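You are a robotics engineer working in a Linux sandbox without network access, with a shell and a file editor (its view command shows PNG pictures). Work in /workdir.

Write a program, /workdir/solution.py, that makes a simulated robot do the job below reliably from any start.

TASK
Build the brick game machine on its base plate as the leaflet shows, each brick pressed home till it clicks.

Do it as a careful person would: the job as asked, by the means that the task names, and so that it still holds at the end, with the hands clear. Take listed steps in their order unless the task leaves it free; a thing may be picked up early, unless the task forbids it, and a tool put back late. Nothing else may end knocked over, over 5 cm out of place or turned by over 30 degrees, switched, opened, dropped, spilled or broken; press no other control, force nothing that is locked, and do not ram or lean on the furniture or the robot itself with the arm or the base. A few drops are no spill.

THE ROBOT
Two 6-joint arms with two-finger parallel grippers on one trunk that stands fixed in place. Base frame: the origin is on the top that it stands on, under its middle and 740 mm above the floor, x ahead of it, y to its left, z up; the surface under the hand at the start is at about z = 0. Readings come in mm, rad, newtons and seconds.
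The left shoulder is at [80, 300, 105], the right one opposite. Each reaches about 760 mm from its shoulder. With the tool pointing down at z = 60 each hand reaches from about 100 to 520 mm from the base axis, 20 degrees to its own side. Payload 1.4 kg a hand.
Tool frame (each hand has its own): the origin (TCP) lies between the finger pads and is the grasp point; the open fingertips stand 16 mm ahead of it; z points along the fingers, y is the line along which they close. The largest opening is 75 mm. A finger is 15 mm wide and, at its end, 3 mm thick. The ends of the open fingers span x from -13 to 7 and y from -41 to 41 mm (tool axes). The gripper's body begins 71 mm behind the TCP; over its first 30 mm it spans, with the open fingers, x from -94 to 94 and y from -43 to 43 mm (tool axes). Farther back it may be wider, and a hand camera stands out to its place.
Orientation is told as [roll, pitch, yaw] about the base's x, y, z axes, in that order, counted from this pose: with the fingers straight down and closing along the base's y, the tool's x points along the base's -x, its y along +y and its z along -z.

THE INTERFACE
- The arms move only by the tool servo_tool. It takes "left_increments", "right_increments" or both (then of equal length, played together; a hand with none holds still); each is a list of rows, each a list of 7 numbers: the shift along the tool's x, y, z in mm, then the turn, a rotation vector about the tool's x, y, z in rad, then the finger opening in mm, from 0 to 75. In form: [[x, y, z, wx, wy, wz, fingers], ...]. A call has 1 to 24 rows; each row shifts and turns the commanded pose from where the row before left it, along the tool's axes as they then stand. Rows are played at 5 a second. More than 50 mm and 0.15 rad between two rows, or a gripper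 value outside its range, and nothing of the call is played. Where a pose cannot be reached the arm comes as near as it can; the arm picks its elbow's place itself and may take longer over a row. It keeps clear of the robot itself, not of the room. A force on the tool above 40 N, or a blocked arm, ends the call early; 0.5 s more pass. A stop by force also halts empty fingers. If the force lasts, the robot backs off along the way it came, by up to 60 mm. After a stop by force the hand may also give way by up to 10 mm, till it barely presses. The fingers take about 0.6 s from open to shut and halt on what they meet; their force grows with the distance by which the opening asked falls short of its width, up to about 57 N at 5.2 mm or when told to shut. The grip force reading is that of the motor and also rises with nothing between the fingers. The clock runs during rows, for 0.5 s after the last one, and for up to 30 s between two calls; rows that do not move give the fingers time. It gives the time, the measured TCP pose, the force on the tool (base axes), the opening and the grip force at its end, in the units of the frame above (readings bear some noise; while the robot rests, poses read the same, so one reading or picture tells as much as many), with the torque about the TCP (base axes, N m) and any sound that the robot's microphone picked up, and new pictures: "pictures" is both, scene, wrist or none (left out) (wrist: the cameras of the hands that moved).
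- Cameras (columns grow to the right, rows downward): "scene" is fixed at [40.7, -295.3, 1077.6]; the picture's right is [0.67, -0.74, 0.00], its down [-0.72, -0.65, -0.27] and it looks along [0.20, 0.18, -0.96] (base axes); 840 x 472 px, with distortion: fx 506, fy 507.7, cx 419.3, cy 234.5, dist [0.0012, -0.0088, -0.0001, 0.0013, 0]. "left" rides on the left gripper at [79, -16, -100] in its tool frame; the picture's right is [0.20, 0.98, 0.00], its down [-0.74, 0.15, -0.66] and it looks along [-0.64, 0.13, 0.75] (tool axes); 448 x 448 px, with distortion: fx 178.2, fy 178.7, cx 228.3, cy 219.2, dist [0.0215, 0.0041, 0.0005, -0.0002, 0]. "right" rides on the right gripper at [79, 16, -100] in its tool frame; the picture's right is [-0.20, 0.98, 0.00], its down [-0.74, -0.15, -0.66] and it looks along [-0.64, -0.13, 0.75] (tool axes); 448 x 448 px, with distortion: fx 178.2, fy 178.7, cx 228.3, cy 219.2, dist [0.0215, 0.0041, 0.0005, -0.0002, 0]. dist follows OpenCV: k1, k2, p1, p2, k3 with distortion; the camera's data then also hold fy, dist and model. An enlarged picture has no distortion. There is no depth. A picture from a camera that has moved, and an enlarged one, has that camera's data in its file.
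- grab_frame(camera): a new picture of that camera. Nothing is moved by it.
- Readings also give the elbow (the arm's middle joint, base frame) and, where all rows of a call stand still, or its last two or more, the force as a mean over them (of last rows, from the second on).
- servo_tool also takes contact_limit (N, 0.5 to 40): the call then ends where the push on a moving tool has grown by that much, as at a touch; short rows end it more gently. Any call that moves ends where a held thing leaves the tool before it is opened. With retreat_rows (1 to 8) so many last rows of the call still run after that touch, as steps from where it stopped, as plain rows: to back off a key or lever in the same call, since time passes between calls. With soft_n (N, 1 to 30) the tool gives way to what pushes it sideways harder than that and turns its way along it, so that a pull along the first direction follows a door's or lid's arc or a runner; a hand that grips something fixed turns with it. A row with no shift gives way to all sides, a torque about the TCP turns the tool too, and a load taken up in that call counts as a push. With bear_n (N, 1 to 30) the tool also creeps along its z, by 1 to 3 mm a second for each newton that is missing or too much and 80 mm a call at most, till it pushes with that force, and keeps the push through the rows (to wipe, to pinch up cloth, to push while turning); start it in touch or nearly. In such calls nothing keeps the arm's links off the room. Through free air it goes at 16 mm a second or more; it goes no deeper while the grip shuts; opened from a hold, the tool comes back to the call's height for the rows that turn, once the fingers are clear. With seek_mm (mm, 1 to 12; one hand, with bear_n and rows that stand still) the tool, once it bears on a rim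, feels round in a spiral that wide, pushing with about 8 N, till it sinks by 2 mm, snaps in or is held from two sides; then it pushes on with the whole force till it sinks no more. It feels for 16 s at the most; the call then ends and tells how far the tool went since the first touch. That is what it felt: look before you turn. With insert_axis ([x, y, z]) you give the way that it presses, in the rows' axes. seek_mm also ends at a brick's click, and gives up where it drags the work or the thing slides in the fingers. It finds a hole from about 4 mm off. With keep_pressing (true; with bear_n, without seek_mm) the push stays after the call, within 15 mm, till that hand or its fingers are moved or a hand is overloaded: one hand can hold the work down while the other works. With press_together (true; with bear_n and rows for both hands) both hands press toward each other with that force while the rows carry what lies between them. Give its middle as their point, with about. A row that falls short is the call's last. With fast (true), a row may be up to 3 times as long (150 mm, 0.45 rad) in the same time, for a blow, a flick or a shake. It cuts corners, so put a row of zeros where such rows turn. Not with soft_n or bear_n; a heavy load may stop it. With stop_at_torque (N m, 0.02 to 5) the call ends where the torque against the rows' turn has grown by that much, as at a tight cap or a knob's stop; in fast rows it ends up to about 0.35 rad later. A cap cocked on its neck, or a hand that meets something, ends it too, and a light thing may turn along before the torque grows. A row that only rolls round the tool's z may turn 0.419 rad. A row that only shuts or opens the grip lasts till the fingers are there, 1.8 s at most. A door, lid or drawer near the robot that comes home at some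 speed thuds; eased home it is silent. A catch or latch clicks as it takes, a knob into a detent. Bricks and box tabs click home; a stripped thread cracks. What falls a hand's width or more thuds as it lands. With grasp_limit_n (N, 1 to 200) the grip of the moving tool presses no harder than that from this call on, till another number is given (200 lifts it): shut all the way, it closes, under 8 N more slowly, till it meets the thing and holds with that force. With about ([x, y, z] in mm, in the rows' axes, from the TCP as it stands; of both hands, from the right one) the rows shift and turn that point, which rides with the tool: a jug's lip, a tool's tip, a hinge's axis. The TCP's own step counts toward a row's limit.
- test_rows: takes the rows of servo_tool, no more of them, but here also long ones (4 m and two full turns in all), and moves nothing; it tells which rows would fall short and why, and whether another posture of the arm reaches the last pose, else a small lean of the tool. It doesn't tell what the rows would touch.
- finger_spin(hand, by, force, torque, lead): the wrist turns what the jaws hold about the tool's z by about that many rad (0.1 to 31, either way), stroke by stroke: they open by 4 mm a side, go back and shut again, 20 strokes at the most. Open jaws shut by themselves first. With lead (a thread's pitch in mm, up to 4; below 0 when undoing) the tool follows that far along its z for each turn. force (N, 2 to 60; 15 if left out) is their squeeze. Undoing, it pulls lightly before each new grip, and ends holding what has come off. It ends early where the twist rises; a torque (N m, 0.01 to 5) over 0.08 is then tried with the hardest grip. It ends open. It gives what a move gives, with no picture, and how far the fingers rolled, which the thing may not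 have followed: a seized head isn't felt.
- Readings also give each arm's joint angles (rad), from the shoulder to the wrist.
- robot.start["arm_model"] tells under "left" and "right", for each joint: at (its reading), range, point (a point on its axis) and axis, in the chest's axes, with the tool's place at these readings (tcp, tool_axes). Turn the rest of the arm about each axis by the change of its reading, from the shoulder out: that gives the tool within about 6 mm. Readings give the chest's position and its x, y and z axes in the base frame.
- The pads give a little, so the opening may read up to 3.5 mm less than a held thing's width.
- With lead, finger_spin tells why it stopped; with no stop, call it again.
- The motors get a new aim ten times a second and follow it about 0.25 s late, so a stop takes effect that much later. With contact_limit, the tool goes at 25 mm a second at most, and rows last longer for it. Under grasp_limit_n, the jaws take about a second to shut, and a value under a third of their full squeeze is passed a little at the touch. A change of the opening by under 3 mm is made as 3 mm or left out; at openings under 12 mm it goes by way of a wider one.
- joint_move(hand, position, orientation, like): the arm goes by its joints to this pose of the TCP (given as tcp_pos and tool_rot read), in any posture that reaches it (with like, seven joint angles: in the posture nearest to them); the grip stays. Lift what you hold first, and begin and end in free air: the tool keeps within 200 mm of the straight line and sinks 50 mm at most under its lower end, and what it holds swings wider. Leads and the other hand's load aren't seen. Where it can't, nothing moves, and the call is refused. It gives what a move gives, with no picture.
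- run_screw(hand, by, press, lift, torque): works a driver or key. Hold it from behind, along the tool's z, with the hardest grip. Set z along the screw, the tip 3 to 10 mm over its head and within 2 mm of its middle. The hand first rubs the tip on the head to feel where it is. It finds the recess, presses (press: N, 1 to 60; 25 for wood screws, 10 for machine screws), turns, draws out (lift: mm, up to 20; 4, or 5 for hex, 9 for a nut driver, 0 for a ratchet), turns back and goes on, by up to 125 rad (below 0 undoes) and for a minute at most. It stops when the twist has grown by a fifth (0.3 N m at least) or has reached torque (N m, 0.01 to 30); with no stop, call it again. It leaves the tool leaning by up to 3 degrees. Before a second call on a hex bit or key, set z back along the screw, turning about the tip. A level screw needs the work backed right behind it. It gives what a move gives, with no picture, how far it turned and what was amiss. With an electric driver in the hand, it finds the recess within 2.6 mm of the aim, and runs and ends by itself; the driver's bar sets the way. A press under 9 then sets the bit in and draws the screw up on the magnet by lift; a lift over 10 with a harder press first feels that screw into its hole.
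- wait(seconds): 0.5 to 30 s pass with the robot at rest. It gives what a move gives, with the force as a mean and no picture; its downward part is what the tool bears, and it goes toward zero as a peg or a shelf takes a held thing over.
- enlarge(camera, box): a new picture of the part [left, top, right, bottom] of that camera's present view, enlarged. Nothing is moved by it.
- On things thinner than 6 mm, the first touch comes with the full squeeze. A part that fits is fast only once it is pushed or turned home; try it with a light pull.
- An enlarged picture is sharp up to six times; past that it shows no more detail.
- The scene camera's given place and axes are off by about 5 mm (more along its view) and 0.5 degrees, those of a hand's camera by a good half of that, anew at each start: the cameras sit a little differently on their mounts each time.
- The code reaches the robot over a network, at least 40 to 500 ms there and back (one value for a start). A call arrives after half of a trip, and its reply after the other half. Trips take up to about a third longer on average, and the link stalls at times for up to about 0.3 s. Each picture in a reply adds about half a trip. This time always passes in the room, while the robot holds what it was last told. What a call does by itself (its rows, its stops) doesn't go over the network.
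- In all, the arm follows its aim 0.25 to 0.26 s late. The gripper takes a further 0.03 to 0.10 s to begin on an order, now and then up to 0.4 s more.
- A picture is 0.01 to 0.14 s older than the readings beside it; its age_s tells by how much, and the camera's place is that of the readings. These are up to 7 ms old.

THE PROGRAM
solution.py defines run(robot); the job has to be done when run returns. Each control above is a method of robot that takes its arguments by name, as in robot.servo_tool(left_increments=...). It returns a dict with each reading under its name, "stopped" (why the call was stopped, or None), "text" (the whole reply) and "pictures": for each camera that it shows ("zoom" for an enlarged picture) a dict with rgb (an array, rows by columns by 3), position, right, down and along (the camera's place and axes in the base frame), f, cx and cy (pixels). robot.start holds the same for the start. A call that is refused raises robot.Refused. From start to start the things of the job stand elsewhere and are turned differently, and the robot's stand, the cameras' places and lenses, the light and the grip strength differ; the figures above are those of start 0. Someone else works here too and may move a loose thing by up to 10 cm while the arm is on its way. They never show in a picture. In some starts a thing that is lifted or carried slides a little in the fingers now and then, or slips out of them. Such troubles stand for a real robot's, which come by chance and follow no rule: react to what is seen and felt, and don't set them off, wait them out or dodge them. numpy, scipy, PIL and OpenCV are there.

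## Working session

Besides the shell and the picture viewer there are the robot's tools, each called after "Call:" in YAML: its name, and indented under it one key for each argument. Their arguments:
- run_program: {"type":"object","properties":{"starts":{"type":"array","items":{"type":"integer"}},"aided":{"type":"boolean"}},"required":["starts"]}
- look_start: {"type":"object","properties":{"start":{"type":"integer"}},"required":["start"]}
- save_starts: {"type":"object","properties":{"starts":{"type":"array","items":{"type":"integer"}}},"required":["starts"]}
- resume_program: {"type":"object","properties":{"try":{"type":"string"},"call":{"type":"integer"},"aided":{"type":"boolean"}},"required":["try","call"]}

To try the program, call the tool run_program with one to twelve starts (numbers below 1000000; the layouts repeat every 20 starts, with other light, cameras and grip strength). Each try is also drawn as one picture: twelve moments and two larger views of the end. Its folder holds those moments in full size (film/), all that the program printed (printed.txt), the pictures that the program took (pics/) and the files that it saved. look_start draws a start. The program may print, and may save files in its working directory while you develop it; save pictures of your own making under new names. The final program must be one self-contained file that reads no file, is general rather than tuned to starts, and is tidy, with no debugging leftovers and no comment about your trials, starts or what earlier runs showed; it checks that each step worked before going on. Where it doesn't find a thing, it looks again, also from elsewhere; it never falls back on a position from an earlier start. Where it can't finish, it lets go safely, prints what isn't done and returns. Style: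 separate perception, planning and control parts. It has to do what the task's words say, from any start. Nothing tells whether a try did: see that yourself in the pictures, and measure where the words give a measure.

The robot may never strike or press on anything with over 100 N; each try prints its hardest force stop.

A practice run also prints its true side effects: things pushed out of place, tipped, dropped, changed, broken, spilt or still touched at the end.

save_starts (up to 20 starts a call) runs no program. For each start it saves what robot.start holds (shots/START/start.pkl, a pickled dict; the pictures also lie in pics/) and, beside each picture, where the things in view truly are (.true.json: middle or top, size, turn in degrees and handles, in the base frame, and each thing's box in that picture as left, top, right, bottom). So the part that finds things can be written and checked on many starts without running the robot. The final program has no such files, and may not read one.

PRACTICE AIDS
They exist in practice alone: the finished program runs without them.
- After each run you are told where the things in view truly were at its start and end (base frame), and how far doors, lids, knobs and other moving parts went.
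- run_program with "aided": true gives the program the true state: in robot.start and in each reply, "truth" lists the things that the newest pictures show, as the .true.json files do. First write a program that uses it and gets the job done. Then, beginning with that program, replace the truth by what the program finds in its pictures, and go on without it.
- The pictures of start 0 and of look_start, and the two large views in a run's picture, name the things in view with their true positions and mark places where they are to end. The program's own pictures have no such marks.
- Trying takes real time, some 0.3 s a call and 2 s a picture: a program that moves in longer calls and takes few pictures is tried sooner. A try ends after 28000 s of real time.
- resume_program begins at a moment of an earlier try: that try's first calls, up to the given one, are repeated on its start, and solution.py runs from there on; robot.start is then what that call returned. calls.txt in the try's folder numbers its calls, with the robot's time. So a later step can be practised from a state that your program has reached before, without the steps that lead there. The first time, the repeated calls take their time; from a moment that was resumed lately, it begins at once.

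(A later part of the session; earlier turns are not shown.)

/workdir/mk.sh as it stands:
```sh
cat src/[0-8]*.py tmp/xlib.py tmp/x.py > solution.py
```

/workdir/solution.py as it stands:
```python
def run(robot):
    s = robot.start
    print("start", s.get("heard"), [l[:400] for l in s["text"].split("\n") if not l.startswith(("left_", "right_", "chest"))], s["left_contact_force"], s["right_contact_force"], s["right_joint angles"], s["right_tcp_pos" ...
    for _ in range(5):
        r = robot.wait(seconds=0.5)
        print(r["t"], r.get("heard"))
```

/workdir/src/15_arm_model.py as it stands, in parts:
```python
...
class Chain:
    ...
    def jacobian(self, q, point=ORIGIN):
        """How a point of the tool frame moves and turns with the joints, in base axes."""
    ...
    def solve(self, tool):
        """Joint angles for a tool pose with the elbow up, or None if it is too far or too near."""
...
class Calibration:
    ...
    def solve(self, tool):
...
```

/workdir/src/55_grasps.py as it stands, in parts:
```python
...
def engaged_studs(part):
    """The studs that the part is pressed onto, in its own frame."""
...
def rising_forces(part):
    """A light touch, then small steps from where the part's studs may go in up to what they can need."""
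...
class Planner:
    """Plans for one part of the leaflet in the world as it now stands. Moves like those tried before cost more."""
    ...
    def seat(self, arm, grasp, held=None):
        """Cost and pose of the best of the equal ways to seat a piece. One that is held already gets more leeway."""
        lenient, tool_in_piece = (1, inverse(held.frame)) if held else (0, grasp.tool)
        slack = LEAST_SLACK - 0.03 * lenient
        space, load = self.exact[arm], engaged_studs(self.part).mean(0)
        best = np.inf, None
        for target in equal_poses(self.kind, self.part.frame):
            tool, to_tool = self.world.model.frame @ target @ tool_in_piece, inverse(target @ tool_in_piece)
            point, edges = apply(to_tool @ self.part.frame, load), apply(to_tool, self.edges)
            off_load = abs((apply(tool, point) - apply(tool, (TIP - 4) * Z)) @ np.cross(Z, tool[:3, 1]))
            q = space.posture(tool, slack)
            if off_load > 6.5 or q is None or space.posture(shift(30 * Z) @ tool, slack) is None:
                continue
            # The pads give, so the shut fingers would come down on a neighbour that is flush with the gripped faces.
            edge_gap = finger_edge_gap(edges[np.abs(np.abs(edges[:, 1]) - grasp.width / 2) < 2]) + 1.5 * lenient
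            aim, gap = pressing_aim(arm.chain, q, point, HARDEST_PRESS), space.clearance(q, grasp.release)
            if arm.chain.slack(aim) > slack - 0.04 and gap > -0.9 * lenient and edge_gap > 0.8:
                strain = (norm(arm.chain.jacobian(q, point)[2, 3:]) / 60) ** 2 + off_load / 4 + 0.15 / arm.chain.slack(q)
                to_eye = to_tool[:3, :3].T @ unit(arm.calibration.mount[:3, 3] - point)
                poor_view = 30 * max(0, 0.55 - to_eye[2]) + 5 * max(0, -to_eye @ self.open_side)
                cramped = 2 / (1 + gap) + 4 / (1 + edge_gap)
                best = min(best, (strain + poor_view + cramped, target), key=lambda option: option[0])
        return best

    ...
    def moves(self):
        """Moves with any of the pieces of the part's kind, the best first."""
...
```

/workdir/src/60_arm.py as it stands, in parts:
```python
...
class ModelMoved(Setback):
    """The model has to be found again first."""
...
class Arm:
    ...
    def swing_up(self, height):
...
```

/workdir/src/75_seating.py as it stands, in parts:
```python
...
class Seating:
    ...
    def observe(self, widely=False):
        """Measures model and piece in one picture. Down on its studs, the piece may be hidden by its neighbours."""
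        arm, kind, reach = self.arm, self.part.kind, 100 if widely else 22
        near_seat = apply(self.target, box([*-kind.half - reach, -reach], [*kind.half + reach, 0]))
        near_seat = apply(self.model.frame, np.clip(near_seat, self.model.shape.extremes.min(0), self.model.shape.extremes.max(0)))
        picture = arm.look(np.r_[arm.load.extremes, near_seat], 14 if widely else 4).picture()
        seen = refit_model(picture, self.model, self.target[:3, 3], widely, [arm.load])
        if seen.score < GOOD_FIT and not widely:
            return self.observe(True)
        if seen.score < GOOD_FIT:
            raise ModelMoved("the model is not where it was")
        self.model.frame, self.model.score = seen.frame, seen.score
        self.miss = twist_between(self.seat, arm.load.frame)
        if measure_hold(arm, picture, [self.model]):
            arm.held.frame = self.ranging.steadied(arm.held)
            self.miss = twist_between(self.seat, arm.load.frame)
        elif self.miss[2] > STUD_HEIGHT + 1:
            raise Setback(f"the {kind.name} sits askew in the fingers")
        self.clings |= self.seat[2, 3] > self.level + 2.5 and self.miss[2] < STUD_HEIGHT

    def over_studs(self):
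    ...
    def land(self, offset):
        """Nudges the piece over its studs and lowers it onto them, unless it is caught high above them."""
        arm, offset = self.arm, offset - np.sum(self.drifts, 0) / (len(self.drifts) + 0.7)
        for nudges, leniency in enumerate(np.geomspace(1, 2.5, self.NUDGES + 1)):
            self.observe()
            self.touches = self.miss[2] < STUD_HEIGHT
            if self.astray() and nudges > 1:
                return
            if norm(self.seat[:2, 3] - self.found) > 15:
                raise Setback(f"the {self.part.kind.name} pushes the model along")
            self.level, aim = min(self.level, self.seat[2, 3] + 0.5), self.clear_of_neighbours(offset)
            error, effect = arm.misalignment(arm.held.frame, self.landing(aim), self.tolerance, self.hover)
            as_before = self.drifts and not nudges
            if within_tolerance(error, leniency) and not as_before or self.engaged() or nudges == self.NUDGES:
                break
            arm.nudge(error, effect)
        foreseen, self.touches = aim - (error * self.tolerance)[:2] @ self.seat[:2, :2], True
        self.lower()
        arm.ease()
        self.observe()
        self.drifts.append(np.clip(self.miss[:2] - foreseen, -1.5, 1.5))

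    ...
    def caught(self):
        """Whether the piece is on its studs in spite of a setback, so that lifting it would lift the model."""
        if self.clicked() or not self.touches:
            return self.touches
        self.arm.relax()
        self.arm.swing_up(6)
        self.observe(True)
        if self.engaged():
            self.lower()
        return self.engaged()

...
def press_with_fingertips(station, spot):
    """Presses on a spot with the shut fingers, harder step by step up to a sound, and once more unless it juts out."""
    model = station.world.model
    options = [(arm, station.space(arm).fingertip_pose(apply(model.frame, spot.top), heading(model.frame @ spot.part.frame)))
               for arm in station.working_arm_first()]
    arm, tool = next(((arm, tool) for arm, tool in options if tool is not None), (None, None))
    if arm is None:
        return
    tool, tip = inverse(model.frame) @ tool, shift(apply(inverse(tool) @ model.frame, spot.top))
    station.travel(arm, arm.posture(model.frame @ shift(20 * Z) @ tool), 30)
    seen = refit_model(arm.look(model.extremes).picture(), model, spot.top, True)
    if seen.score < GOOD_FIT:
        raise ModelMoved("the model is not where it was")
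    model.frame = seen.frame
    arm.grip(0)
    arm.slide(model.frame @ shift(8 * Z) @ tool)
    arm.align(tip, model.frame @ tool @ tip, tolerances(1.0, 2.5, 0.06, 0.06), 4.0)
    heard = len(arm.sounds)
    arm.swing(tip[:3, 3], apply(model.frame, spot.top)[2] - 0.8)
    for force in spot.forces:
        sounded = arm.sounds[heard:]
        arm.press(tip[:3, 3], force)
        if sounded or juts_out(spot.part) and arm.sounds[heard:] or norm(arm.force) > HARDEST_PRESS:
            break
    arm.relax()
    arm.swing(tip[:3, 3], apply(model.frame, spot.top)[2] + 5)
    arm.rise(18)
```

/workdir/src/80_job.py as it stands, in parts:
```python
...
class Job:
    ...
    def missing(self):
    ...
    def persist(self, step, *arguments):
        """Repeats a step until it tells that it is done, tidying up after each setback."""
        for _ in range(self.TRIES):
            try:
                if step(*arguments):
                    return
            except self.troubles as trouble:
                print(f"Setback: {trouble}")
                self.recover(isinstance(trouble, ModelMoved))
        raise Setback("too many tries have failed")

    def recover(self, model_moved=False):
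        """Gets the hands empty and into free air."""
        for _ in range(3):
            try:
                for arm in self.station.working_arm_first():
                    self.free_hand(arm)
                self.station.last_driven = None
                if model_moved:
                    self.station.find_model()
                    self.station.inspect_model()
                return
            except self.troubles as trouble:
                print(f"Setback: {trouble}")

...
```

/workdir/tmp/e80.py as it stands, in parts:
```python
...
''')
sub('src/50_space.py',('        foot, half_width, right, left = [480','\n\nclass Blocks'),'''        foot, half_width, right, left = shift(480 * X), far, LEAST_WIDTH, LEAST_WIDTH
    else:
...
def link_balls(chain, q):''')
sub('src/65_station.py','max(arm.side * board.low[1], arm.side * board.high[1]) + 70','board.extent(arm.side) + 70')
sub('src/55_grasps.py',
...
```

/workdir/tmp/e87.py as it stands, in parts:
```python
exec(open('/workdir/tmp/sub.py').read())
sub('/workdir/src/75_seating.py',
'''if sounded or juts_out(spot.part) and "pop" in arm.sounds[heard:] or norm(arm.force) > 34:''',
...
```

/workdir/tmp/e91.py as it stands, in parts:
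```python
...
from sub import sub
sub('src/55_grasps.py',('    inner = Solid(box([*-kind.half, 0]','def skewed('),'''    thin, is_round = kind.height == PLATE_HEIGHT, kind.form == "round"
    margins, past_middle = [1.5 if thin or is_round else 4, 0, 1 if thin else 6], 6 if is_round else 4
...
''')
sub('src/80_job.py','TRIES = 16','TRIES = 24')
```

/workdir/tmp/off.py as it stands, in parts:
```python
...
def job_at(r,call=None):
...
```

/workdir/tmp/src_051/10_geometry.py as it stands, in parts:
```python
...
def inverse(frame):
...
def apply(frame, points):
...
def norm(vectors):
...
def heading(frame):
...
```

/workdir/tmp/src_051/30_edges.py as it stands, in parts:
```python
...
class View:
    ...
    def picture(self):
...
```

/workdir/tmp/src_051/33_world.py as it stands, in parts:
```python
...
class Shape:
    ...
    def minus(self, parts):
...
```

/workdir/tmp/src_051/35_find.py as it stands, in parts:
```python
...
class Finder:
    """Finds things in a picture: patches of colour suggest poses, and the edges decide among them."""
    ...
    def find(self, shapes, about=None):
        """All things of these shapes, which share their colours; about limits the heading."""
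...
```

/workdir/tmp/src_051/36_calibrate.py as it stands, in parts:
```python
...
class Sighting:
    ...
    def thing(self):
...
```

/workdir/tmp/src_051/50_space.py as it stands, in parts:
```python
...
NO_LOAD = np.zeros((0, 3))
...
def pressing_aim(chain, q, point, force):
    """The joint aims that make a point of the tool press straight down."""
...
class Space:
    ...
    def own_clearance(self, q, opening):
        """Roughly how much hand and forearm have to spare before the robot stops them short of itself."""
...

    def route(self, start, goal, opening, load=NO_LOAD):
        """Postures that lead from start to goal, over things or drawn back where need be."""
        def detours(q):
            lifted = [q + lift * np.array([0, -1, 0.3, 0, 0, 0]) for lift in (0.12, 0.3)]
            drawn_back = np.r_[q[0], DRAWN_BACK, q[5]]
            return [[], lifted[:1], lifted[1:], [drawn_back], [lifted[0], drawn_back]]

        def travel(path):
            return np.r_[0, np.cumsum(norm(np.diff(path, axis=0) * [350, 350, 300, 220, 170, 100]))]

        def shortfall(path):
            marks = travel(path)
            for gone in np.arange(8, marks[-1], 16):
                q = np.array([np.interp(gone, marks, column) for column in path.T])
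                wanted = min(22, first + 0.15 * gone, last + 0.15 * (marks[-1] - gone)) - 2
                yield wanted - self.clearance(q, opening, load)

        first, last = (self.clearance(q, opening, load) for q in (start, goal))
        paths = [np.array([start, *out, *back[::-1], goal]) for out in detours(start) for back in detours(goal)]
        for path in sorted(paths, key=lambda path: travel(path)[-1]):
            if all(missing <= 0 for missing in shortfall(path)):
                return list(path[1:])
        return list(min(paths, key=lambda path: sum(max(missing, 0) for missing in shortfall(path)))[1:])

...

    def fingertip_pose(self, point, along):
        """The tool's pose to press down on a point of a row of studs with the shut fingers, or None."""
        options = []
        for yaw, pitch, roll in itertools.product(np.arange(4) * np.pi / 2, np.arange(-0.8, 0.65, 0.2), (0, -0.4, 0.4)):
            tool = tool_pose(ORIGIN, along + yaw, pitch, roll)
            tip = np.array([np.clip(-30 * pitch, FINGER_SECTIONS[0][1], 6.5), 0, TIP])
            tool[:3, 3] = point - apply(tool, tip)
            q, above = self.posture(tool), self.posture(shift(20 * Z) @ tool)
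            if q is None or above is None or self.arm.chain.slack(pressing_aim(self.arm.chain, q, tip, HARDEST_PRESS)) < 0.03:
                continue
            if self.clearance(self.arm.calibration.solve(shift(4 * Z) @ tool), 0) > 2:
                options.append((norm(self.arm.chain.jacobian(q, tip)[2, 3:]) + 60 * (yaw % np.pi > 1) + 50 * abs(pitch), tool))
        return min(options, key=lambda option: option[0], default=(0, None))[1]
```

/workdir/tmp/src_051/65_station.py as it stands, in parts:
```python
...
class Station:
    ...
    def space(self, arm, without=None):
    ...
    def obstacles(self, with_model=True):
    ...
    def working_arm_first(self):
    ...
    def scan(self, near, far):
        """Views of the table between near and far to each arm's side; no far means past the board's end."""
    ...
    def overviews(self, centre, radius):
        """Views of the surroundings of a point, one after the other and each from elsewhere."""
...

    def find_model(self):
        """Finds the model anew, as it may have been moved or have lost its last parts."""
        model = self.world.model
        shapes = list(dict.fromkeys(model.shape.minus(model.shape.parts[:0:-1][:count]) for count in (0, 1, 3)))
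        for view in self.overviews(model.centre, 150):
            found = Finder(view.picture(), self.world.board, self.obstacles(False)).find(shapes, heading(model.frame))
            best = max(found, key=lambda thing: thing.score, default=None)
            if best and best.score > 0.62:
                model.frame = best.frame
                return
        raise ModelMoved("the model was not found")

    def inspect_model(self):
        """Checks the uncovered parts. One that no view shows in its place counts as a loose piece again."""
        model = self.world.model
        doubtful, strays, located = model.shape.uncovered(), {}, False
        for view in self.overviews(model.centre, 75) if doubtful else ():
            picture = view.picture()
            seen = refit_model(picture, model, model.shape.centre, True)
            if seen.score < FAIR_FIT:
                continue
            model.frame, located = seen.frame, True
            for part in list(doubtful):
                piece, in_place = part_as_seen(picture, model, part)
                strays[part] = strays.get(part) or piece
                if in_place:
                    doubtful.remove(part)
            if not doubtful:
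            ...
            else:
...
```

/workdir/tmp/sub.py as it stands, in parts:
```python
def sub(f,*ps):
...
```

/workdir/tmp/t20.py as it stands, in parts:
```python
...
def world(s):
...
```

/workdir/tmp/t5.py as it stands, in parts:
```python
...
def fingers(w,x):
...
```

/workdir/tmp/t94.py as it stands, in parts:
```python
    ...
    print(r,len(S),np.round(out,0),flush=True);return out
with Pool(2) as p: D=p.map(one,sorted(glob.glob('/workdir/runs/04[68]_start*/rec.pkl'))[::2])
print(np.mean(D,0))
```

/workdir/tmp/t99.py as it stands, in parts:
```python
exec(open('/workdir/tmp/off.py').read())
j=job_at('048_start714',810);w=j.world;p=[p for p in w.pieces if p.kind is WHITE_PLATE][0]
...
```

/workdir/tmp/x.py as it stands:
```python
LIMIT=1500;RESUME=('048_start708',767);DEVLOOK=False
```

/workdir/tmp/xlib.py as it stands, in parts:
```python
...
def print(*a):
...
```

```bash
cd /workdir && cat > tmp/e100.py <<'EOF'
import sys; sys.path.insert(0,'tmp')
from sub import sub
sub('src/50_space.py',
'''    def route(self, start, goal, opening, load=NO_LOAD):''',
'''    def balking(self, q, point, force, opening):
        """How far the aim for a push, which lies deep below the tool, reaches into what the robot may refuse."""
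        return max(0, 10 - self.own_clearance(pressing_aim(self.arm.chain, q, point, force), opening))

    def route(self, start, goal, opening, load=NO_LOAD):''',
'''    def fingertip_pose(self, point, along):
        """The tool's pose to press down on a point of a row of studs with the shut fingers, or None."""''',
'''    def fingertip_pose(self, point, along, force):
        """Cost and pose of the tool to press down on a point of a row of studs with the shut fingers."""''',
'''                options.append((norm(self.arm.chain.jacobian(q, tip)[2, 3:]) + 60 * (yaw % np.pi > 1) + 50 * abs(pitch), tool))
        return min(options, key=lambda option: option[0], default=(0, None))[1]''',
'''                strain = norm(self.arm.chain.jacobian(q, tip)[2, 3:]) + 60 * (yaw % np.pi > 1) + 50 * abs(pitch)
                options.append((strain + 10 * self.balking(q, tip, force, 0), tool))
        return min(options, key=lambda option: option[0], default=(np.inf, None))''')
sub('src/55_grasps.py',
'''        space, load = self.exact[arm], engaged_studs(self.part).mean(0)
''','''        space, load, force = self.exact[arm], engaged_studs(self.part).mean(0), rising_forces(self.part)[-1]
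''',
'''cramped = 2 / (1 + gap) + 4 / (1 + edge_gap)''','''cramped = 2 / (1 + gap) + 4 / (1 + edge_gap) + space.balking(q, point, force, grasp.width) / 2''')
sub('src/75_seating.py',
'''        self.clings |= self.seat[2, 3] > self.level + 2.5 and self.miss[2] < STUD_HEIGHT
''','''        self.clings |= self.near_studs() and self.seat[2, 3] > self.level + 2.5 + max(0, self.miss[2] - STUD_HEIGHT)

    def near_studs(self):
        return self.miss[2] < STUD_HEIGHT + 2.5
''',
'''self.touches = self.miss[2] < STUD_HEIGHT
''','''self.touches = self.near_studs()
''',
'''self.arm.swing_up(6)''','''self.arm.swing_up(7)''',
('''    options = [(arm, station.space(arm).fingertip_pose(''','''    tool, tip = inverse(model.frame)'''),
'''    point, along = apply(model.frame, spot.top), heading(model.frame @ spot.part.frame)
    options = [(arm, *station.space(arm).fingertip_pose(point, along, spot.forces[-1])) for arm in station.working_arm_first()]
    arm, _, tool = options[int(options[0][1] > options[1][1] + 150)]
    if tool is None:
        return
''')
sub('src/65_station.py',
('''    def find_model(self):''','''    def inspect_model(self):'''),
'''    def find_model(self):
        """Finds the model anew, as it may have been moved or have lost its last parts: nearby, then on the whole table."""
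        def views():
            yield from ((view, heading(model.frame)) for view in self.overviews(model.centre, 150))
            yield from ((view, None) for view in self.scan(-100, None))

        model = self.world.model
        shapes = list(dict.fromkeys(model.shape.minus(model.shape.parts[:0:-1][:count]) for count in (0, 1, 3)))
        for view, about in views():
            found = Finder(view.picture(), self.world.board, self.obstacles(False)).find(shapes, about)
            best = max(found, key=lambda thing: thing.score, default=None)
            if best and best.score > 0.62:
                model.frame = best.frame
                return
        raise ModelMoved("the model was not found")

''')
sub('src/80_job.py',
'''        """Gets the hands empty and into free air."""
        for _ in range(3):''','''        """Gets the hands empty and into free air, and finds the model again if need be."""
        for tries_left in (2, 1, 0):''',
'''                return
            except self.troubles as trouble:
                print(f"Setback: {trouble}")

    def free_hand''','''                return
            except self.troubles as trouble:
                if isinstance(trouble, ModelMoved) and not tries_left:
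                    raise LookupError(trouble) from trouble
                print(f"Setback: {trouble}")

    def free_hand''')
EOF
python3 tmp/e100.py; cat tmp/off.py tmp/dev.py; cat src/[0-8]*.py > solution.py; python3 tmp/lint.py
```

```text
exec(open('/workdir/tmp/show.py').read().split("if __name__")[0])
class Fake:
    Refused=KeyError
    def __init__(s,start): s.start=start
def job_at(r,call=None):
    R=rec(r);j=Job(Fake(R['start']));ks=sorted(R['snaps']);k=ks[0] if call is None else max(c for c in ks if c<=call);S=R['snaps'][k]
    for a,d in zip(j.arms,S['arms']):
        d=dict(d);a.calibration.mount=d.pop('mount');a.calibration.offsets=d.pop('offsets');a.__dict__.update(d)
    w=j.world;w.board=Board(S['board'] if S['board'].ndim>1 else shift([*S['board']+BOARD_HALF,0]));w.model=Thing(model_shape(LEAFLET[:S['model'][1]]),S['model'][0])
    w.pieces=[Thing(piece_shape(KN[n]),f,.8) for n,f in S['pieces']]
    j.R=R
    return j
def desc(t): return f"{t.kind.name} {t.centre.round()} y{np.degrees(heading(t.frame)):.0f} t{np.degrees(np.arccos(np.clip(t.frame[2,2],-1,1))):.0f} s{t.score:.2f}"
import os;os.environ["OMP_NUM_THREADS"]=os.environ["OPENBLAS_NUM_THREADS"]="1"
import glob,sys,pickle,time
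for _f in sorted(glob.glob('/workdir/src/[0-8]*.py')): exec(compile(open(_f).read(),_f,'exec'))
np.set_printoptions(precision=2,suppress=True,linewidth=200)
def draw(pic,items,k=2,im=None):
    if im is None: im=cv2.resize(pic.rgb[...,::-1],None,fx=k,fy=k,interpolation=cv2.INTER_CUBIC)
    for o,T,scr,c in items:
        for u in pic.project(apply(T,o.points[o.visible(T,scr)])):
            cv2.circle(im,tuple(int(x) for x in np.clip(((u+.5)*k-.5)*16,-1e5,1e5)),10,c,-1,cv2.LINE_AA,4)
    return im
def sheet(ims,cols,path='/workdir/tmp/a.png'):
    ims=list(ims)
    while len(ims)%cols: ims.append(ims[0]*0)
    cv2.imwrite(path,np.vstack([np.hstack(ims[i:i+cols]) for i in range(0,len(ims),cols)]))
once: []
undefined: {'trouble'}
longest 131 lines 2765
```

```bash
cd /workdir && python3 - <<'EOF'
import sys; sys.path.insert(0,'tmp')
from sub import sub
sub('src/75_seating.py',
('''    options = [(arm, *station.space(arm).fingertip_pose(''','''    if tool is None:
        return
    tool, tip'''),
'''    options = {arm: station.space(arm).fingertip_pose(point, along, spot.forces[-1]) for arm in station.arms}
    arm = min(options, key=lambda arm: options[arm][0] + 150 * (arm is not station.working_arm_first()[0]))
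    _, tool = options[arm]
''')
EOF
cat > tmp/t100.py <<'EOF'
exec(open('/workdir/tmp/off.py').read())
import multiprocessing as mp
def one(r):
    out=[]
    j=job_at(r);R=j.R
    for c in sorted(R['snaps']):
        j=job_at(r,c)
        n=len(j.world.model.shape.parts)
        if n>8 or any(o[0]==n for o in out): continue
        part=j.missing[0];t=time.process_time()
        p=Planner(j.arms,j.world,part)
        m=next(iter(p.moves()),None)
        if m is None or m.spot is not None: out.append((n,'via'));continue
        cost,target=p.seat(m.arm,m.grasp)
        tool=j.world.model.frame@target@m.grasp.tool
        q=m.arm.calibration.solve(tool);point=apply(inverse(target@m.grasp.tool)@part.frame,engaged_studs(part).mean(0))
        out.append((n,m.arm.hand[0],round(m.cost,1),round(p.exact[m.arm].own_clearance(pressing_aim(m.arm.chain,q,point,rising_forces(part)[-1]),m.grasp.width))))
    return r,j.world.model.frame[:2,3].round(),out
runs=[d.split('/')[-1].replace('start','') for d in sorted(glob.glob('/workdir/runs/04[68]_start*'))]
with mp.Pool(6) as P:
    for r,pos,out in P.imap(one,runs):
        if r=='046_600' or min(o[3] for o in out if len(o)>2)<25: print(r,pos,[tuple(map(str,o)) for o in out])
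EOF
nproc; time python3 tmp/t100.py 2>&1 | tail -20 | tr -d "'"
```

```text
2
Traceback (most recent call last):
  File "/workdir/tmp/t100.py", line 5, in one
    j=job_at(r);R=j.R
  File "<string>", line 6, in job_at
  File "<string>", line 3, in rec
IndexError: list index out of range
"""

The above exception was the direct cause of the following exception:

Traceback (most recent call last):
  File "/workdir/tmp/t100.py", line 21, in <module>
    for r,pos,out in P.imap(one,runs):
                     ~~~~~~^^^^^^^^^^
IndexError: list index out of range
real	0m0.469s
user	0m0.393s
sys	0m0.081s
```

```bash
cd /workdir && head -4 tmp/show.py; ls runs/046_start600 runs/048_start708
```

```text
exec(open('/workdir/tmp/dev.py').read())
KN={k.name:k for k in KIT}
def rec(r): return pickle.load(open(glob.glob(f'/workdir/runs/*{r}/rec.pkl')[-1] if '_' in r else sorted(glob.glob(f'/workdir/runs/*_start{r}/rec.pkl'))[-1],'rb'))
def picture(v):
runs/046_start600:
calls.txt
dev.txt
film
film.png
pics
printed.txt
rec.pkl
solution.py

runs/048_start708:
calls.txt
dev.txt
film
film.png
pics
printed.txt
rec.pkl
solution.py
```

```bash
cd /workdir && sed -i "s/\.replace('start','')//; s/046_600/046_start600/; s/mp.Pool(6)/mp.Pool(2)/" tmp/t100.py && time python3 tmp/t100.py 2>&1 | tail -20 | tr -d "'"
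```

```text
046_start600 [ 311. -228.] [(1, r, 2.2, 140), (2, r, 8.0, 13), (3, r, 6.7, 152), (4, r, 1.6, 61), (5, via), (6, via), (7, r, 6.8, 119), (8, via)]
048_start700 [ 313. -229.] [(1, r, 2.0, 138), (2, r, 8.8, 14), (3, r, 6.4, 149), (4, r, 1.5, 65), (5, via), (6, via), (7, r, 8.4, 126), (8, via)]
real	2m45.777s
user	5m5.312s
sys	0m1.969s
```

```bash
cd /workdir && echo "LIMIT=3600;RESUME=None;DEVLOOK=False" > tmp/x.py && sh mk.sh && python3 -c "import ast;ast.parse(open('solution.py').read())"; df -h /workdir | tail -1; du -sh runs
```

```text
/dev/vda        252G   16G   66G  20% /
14G	runs
```

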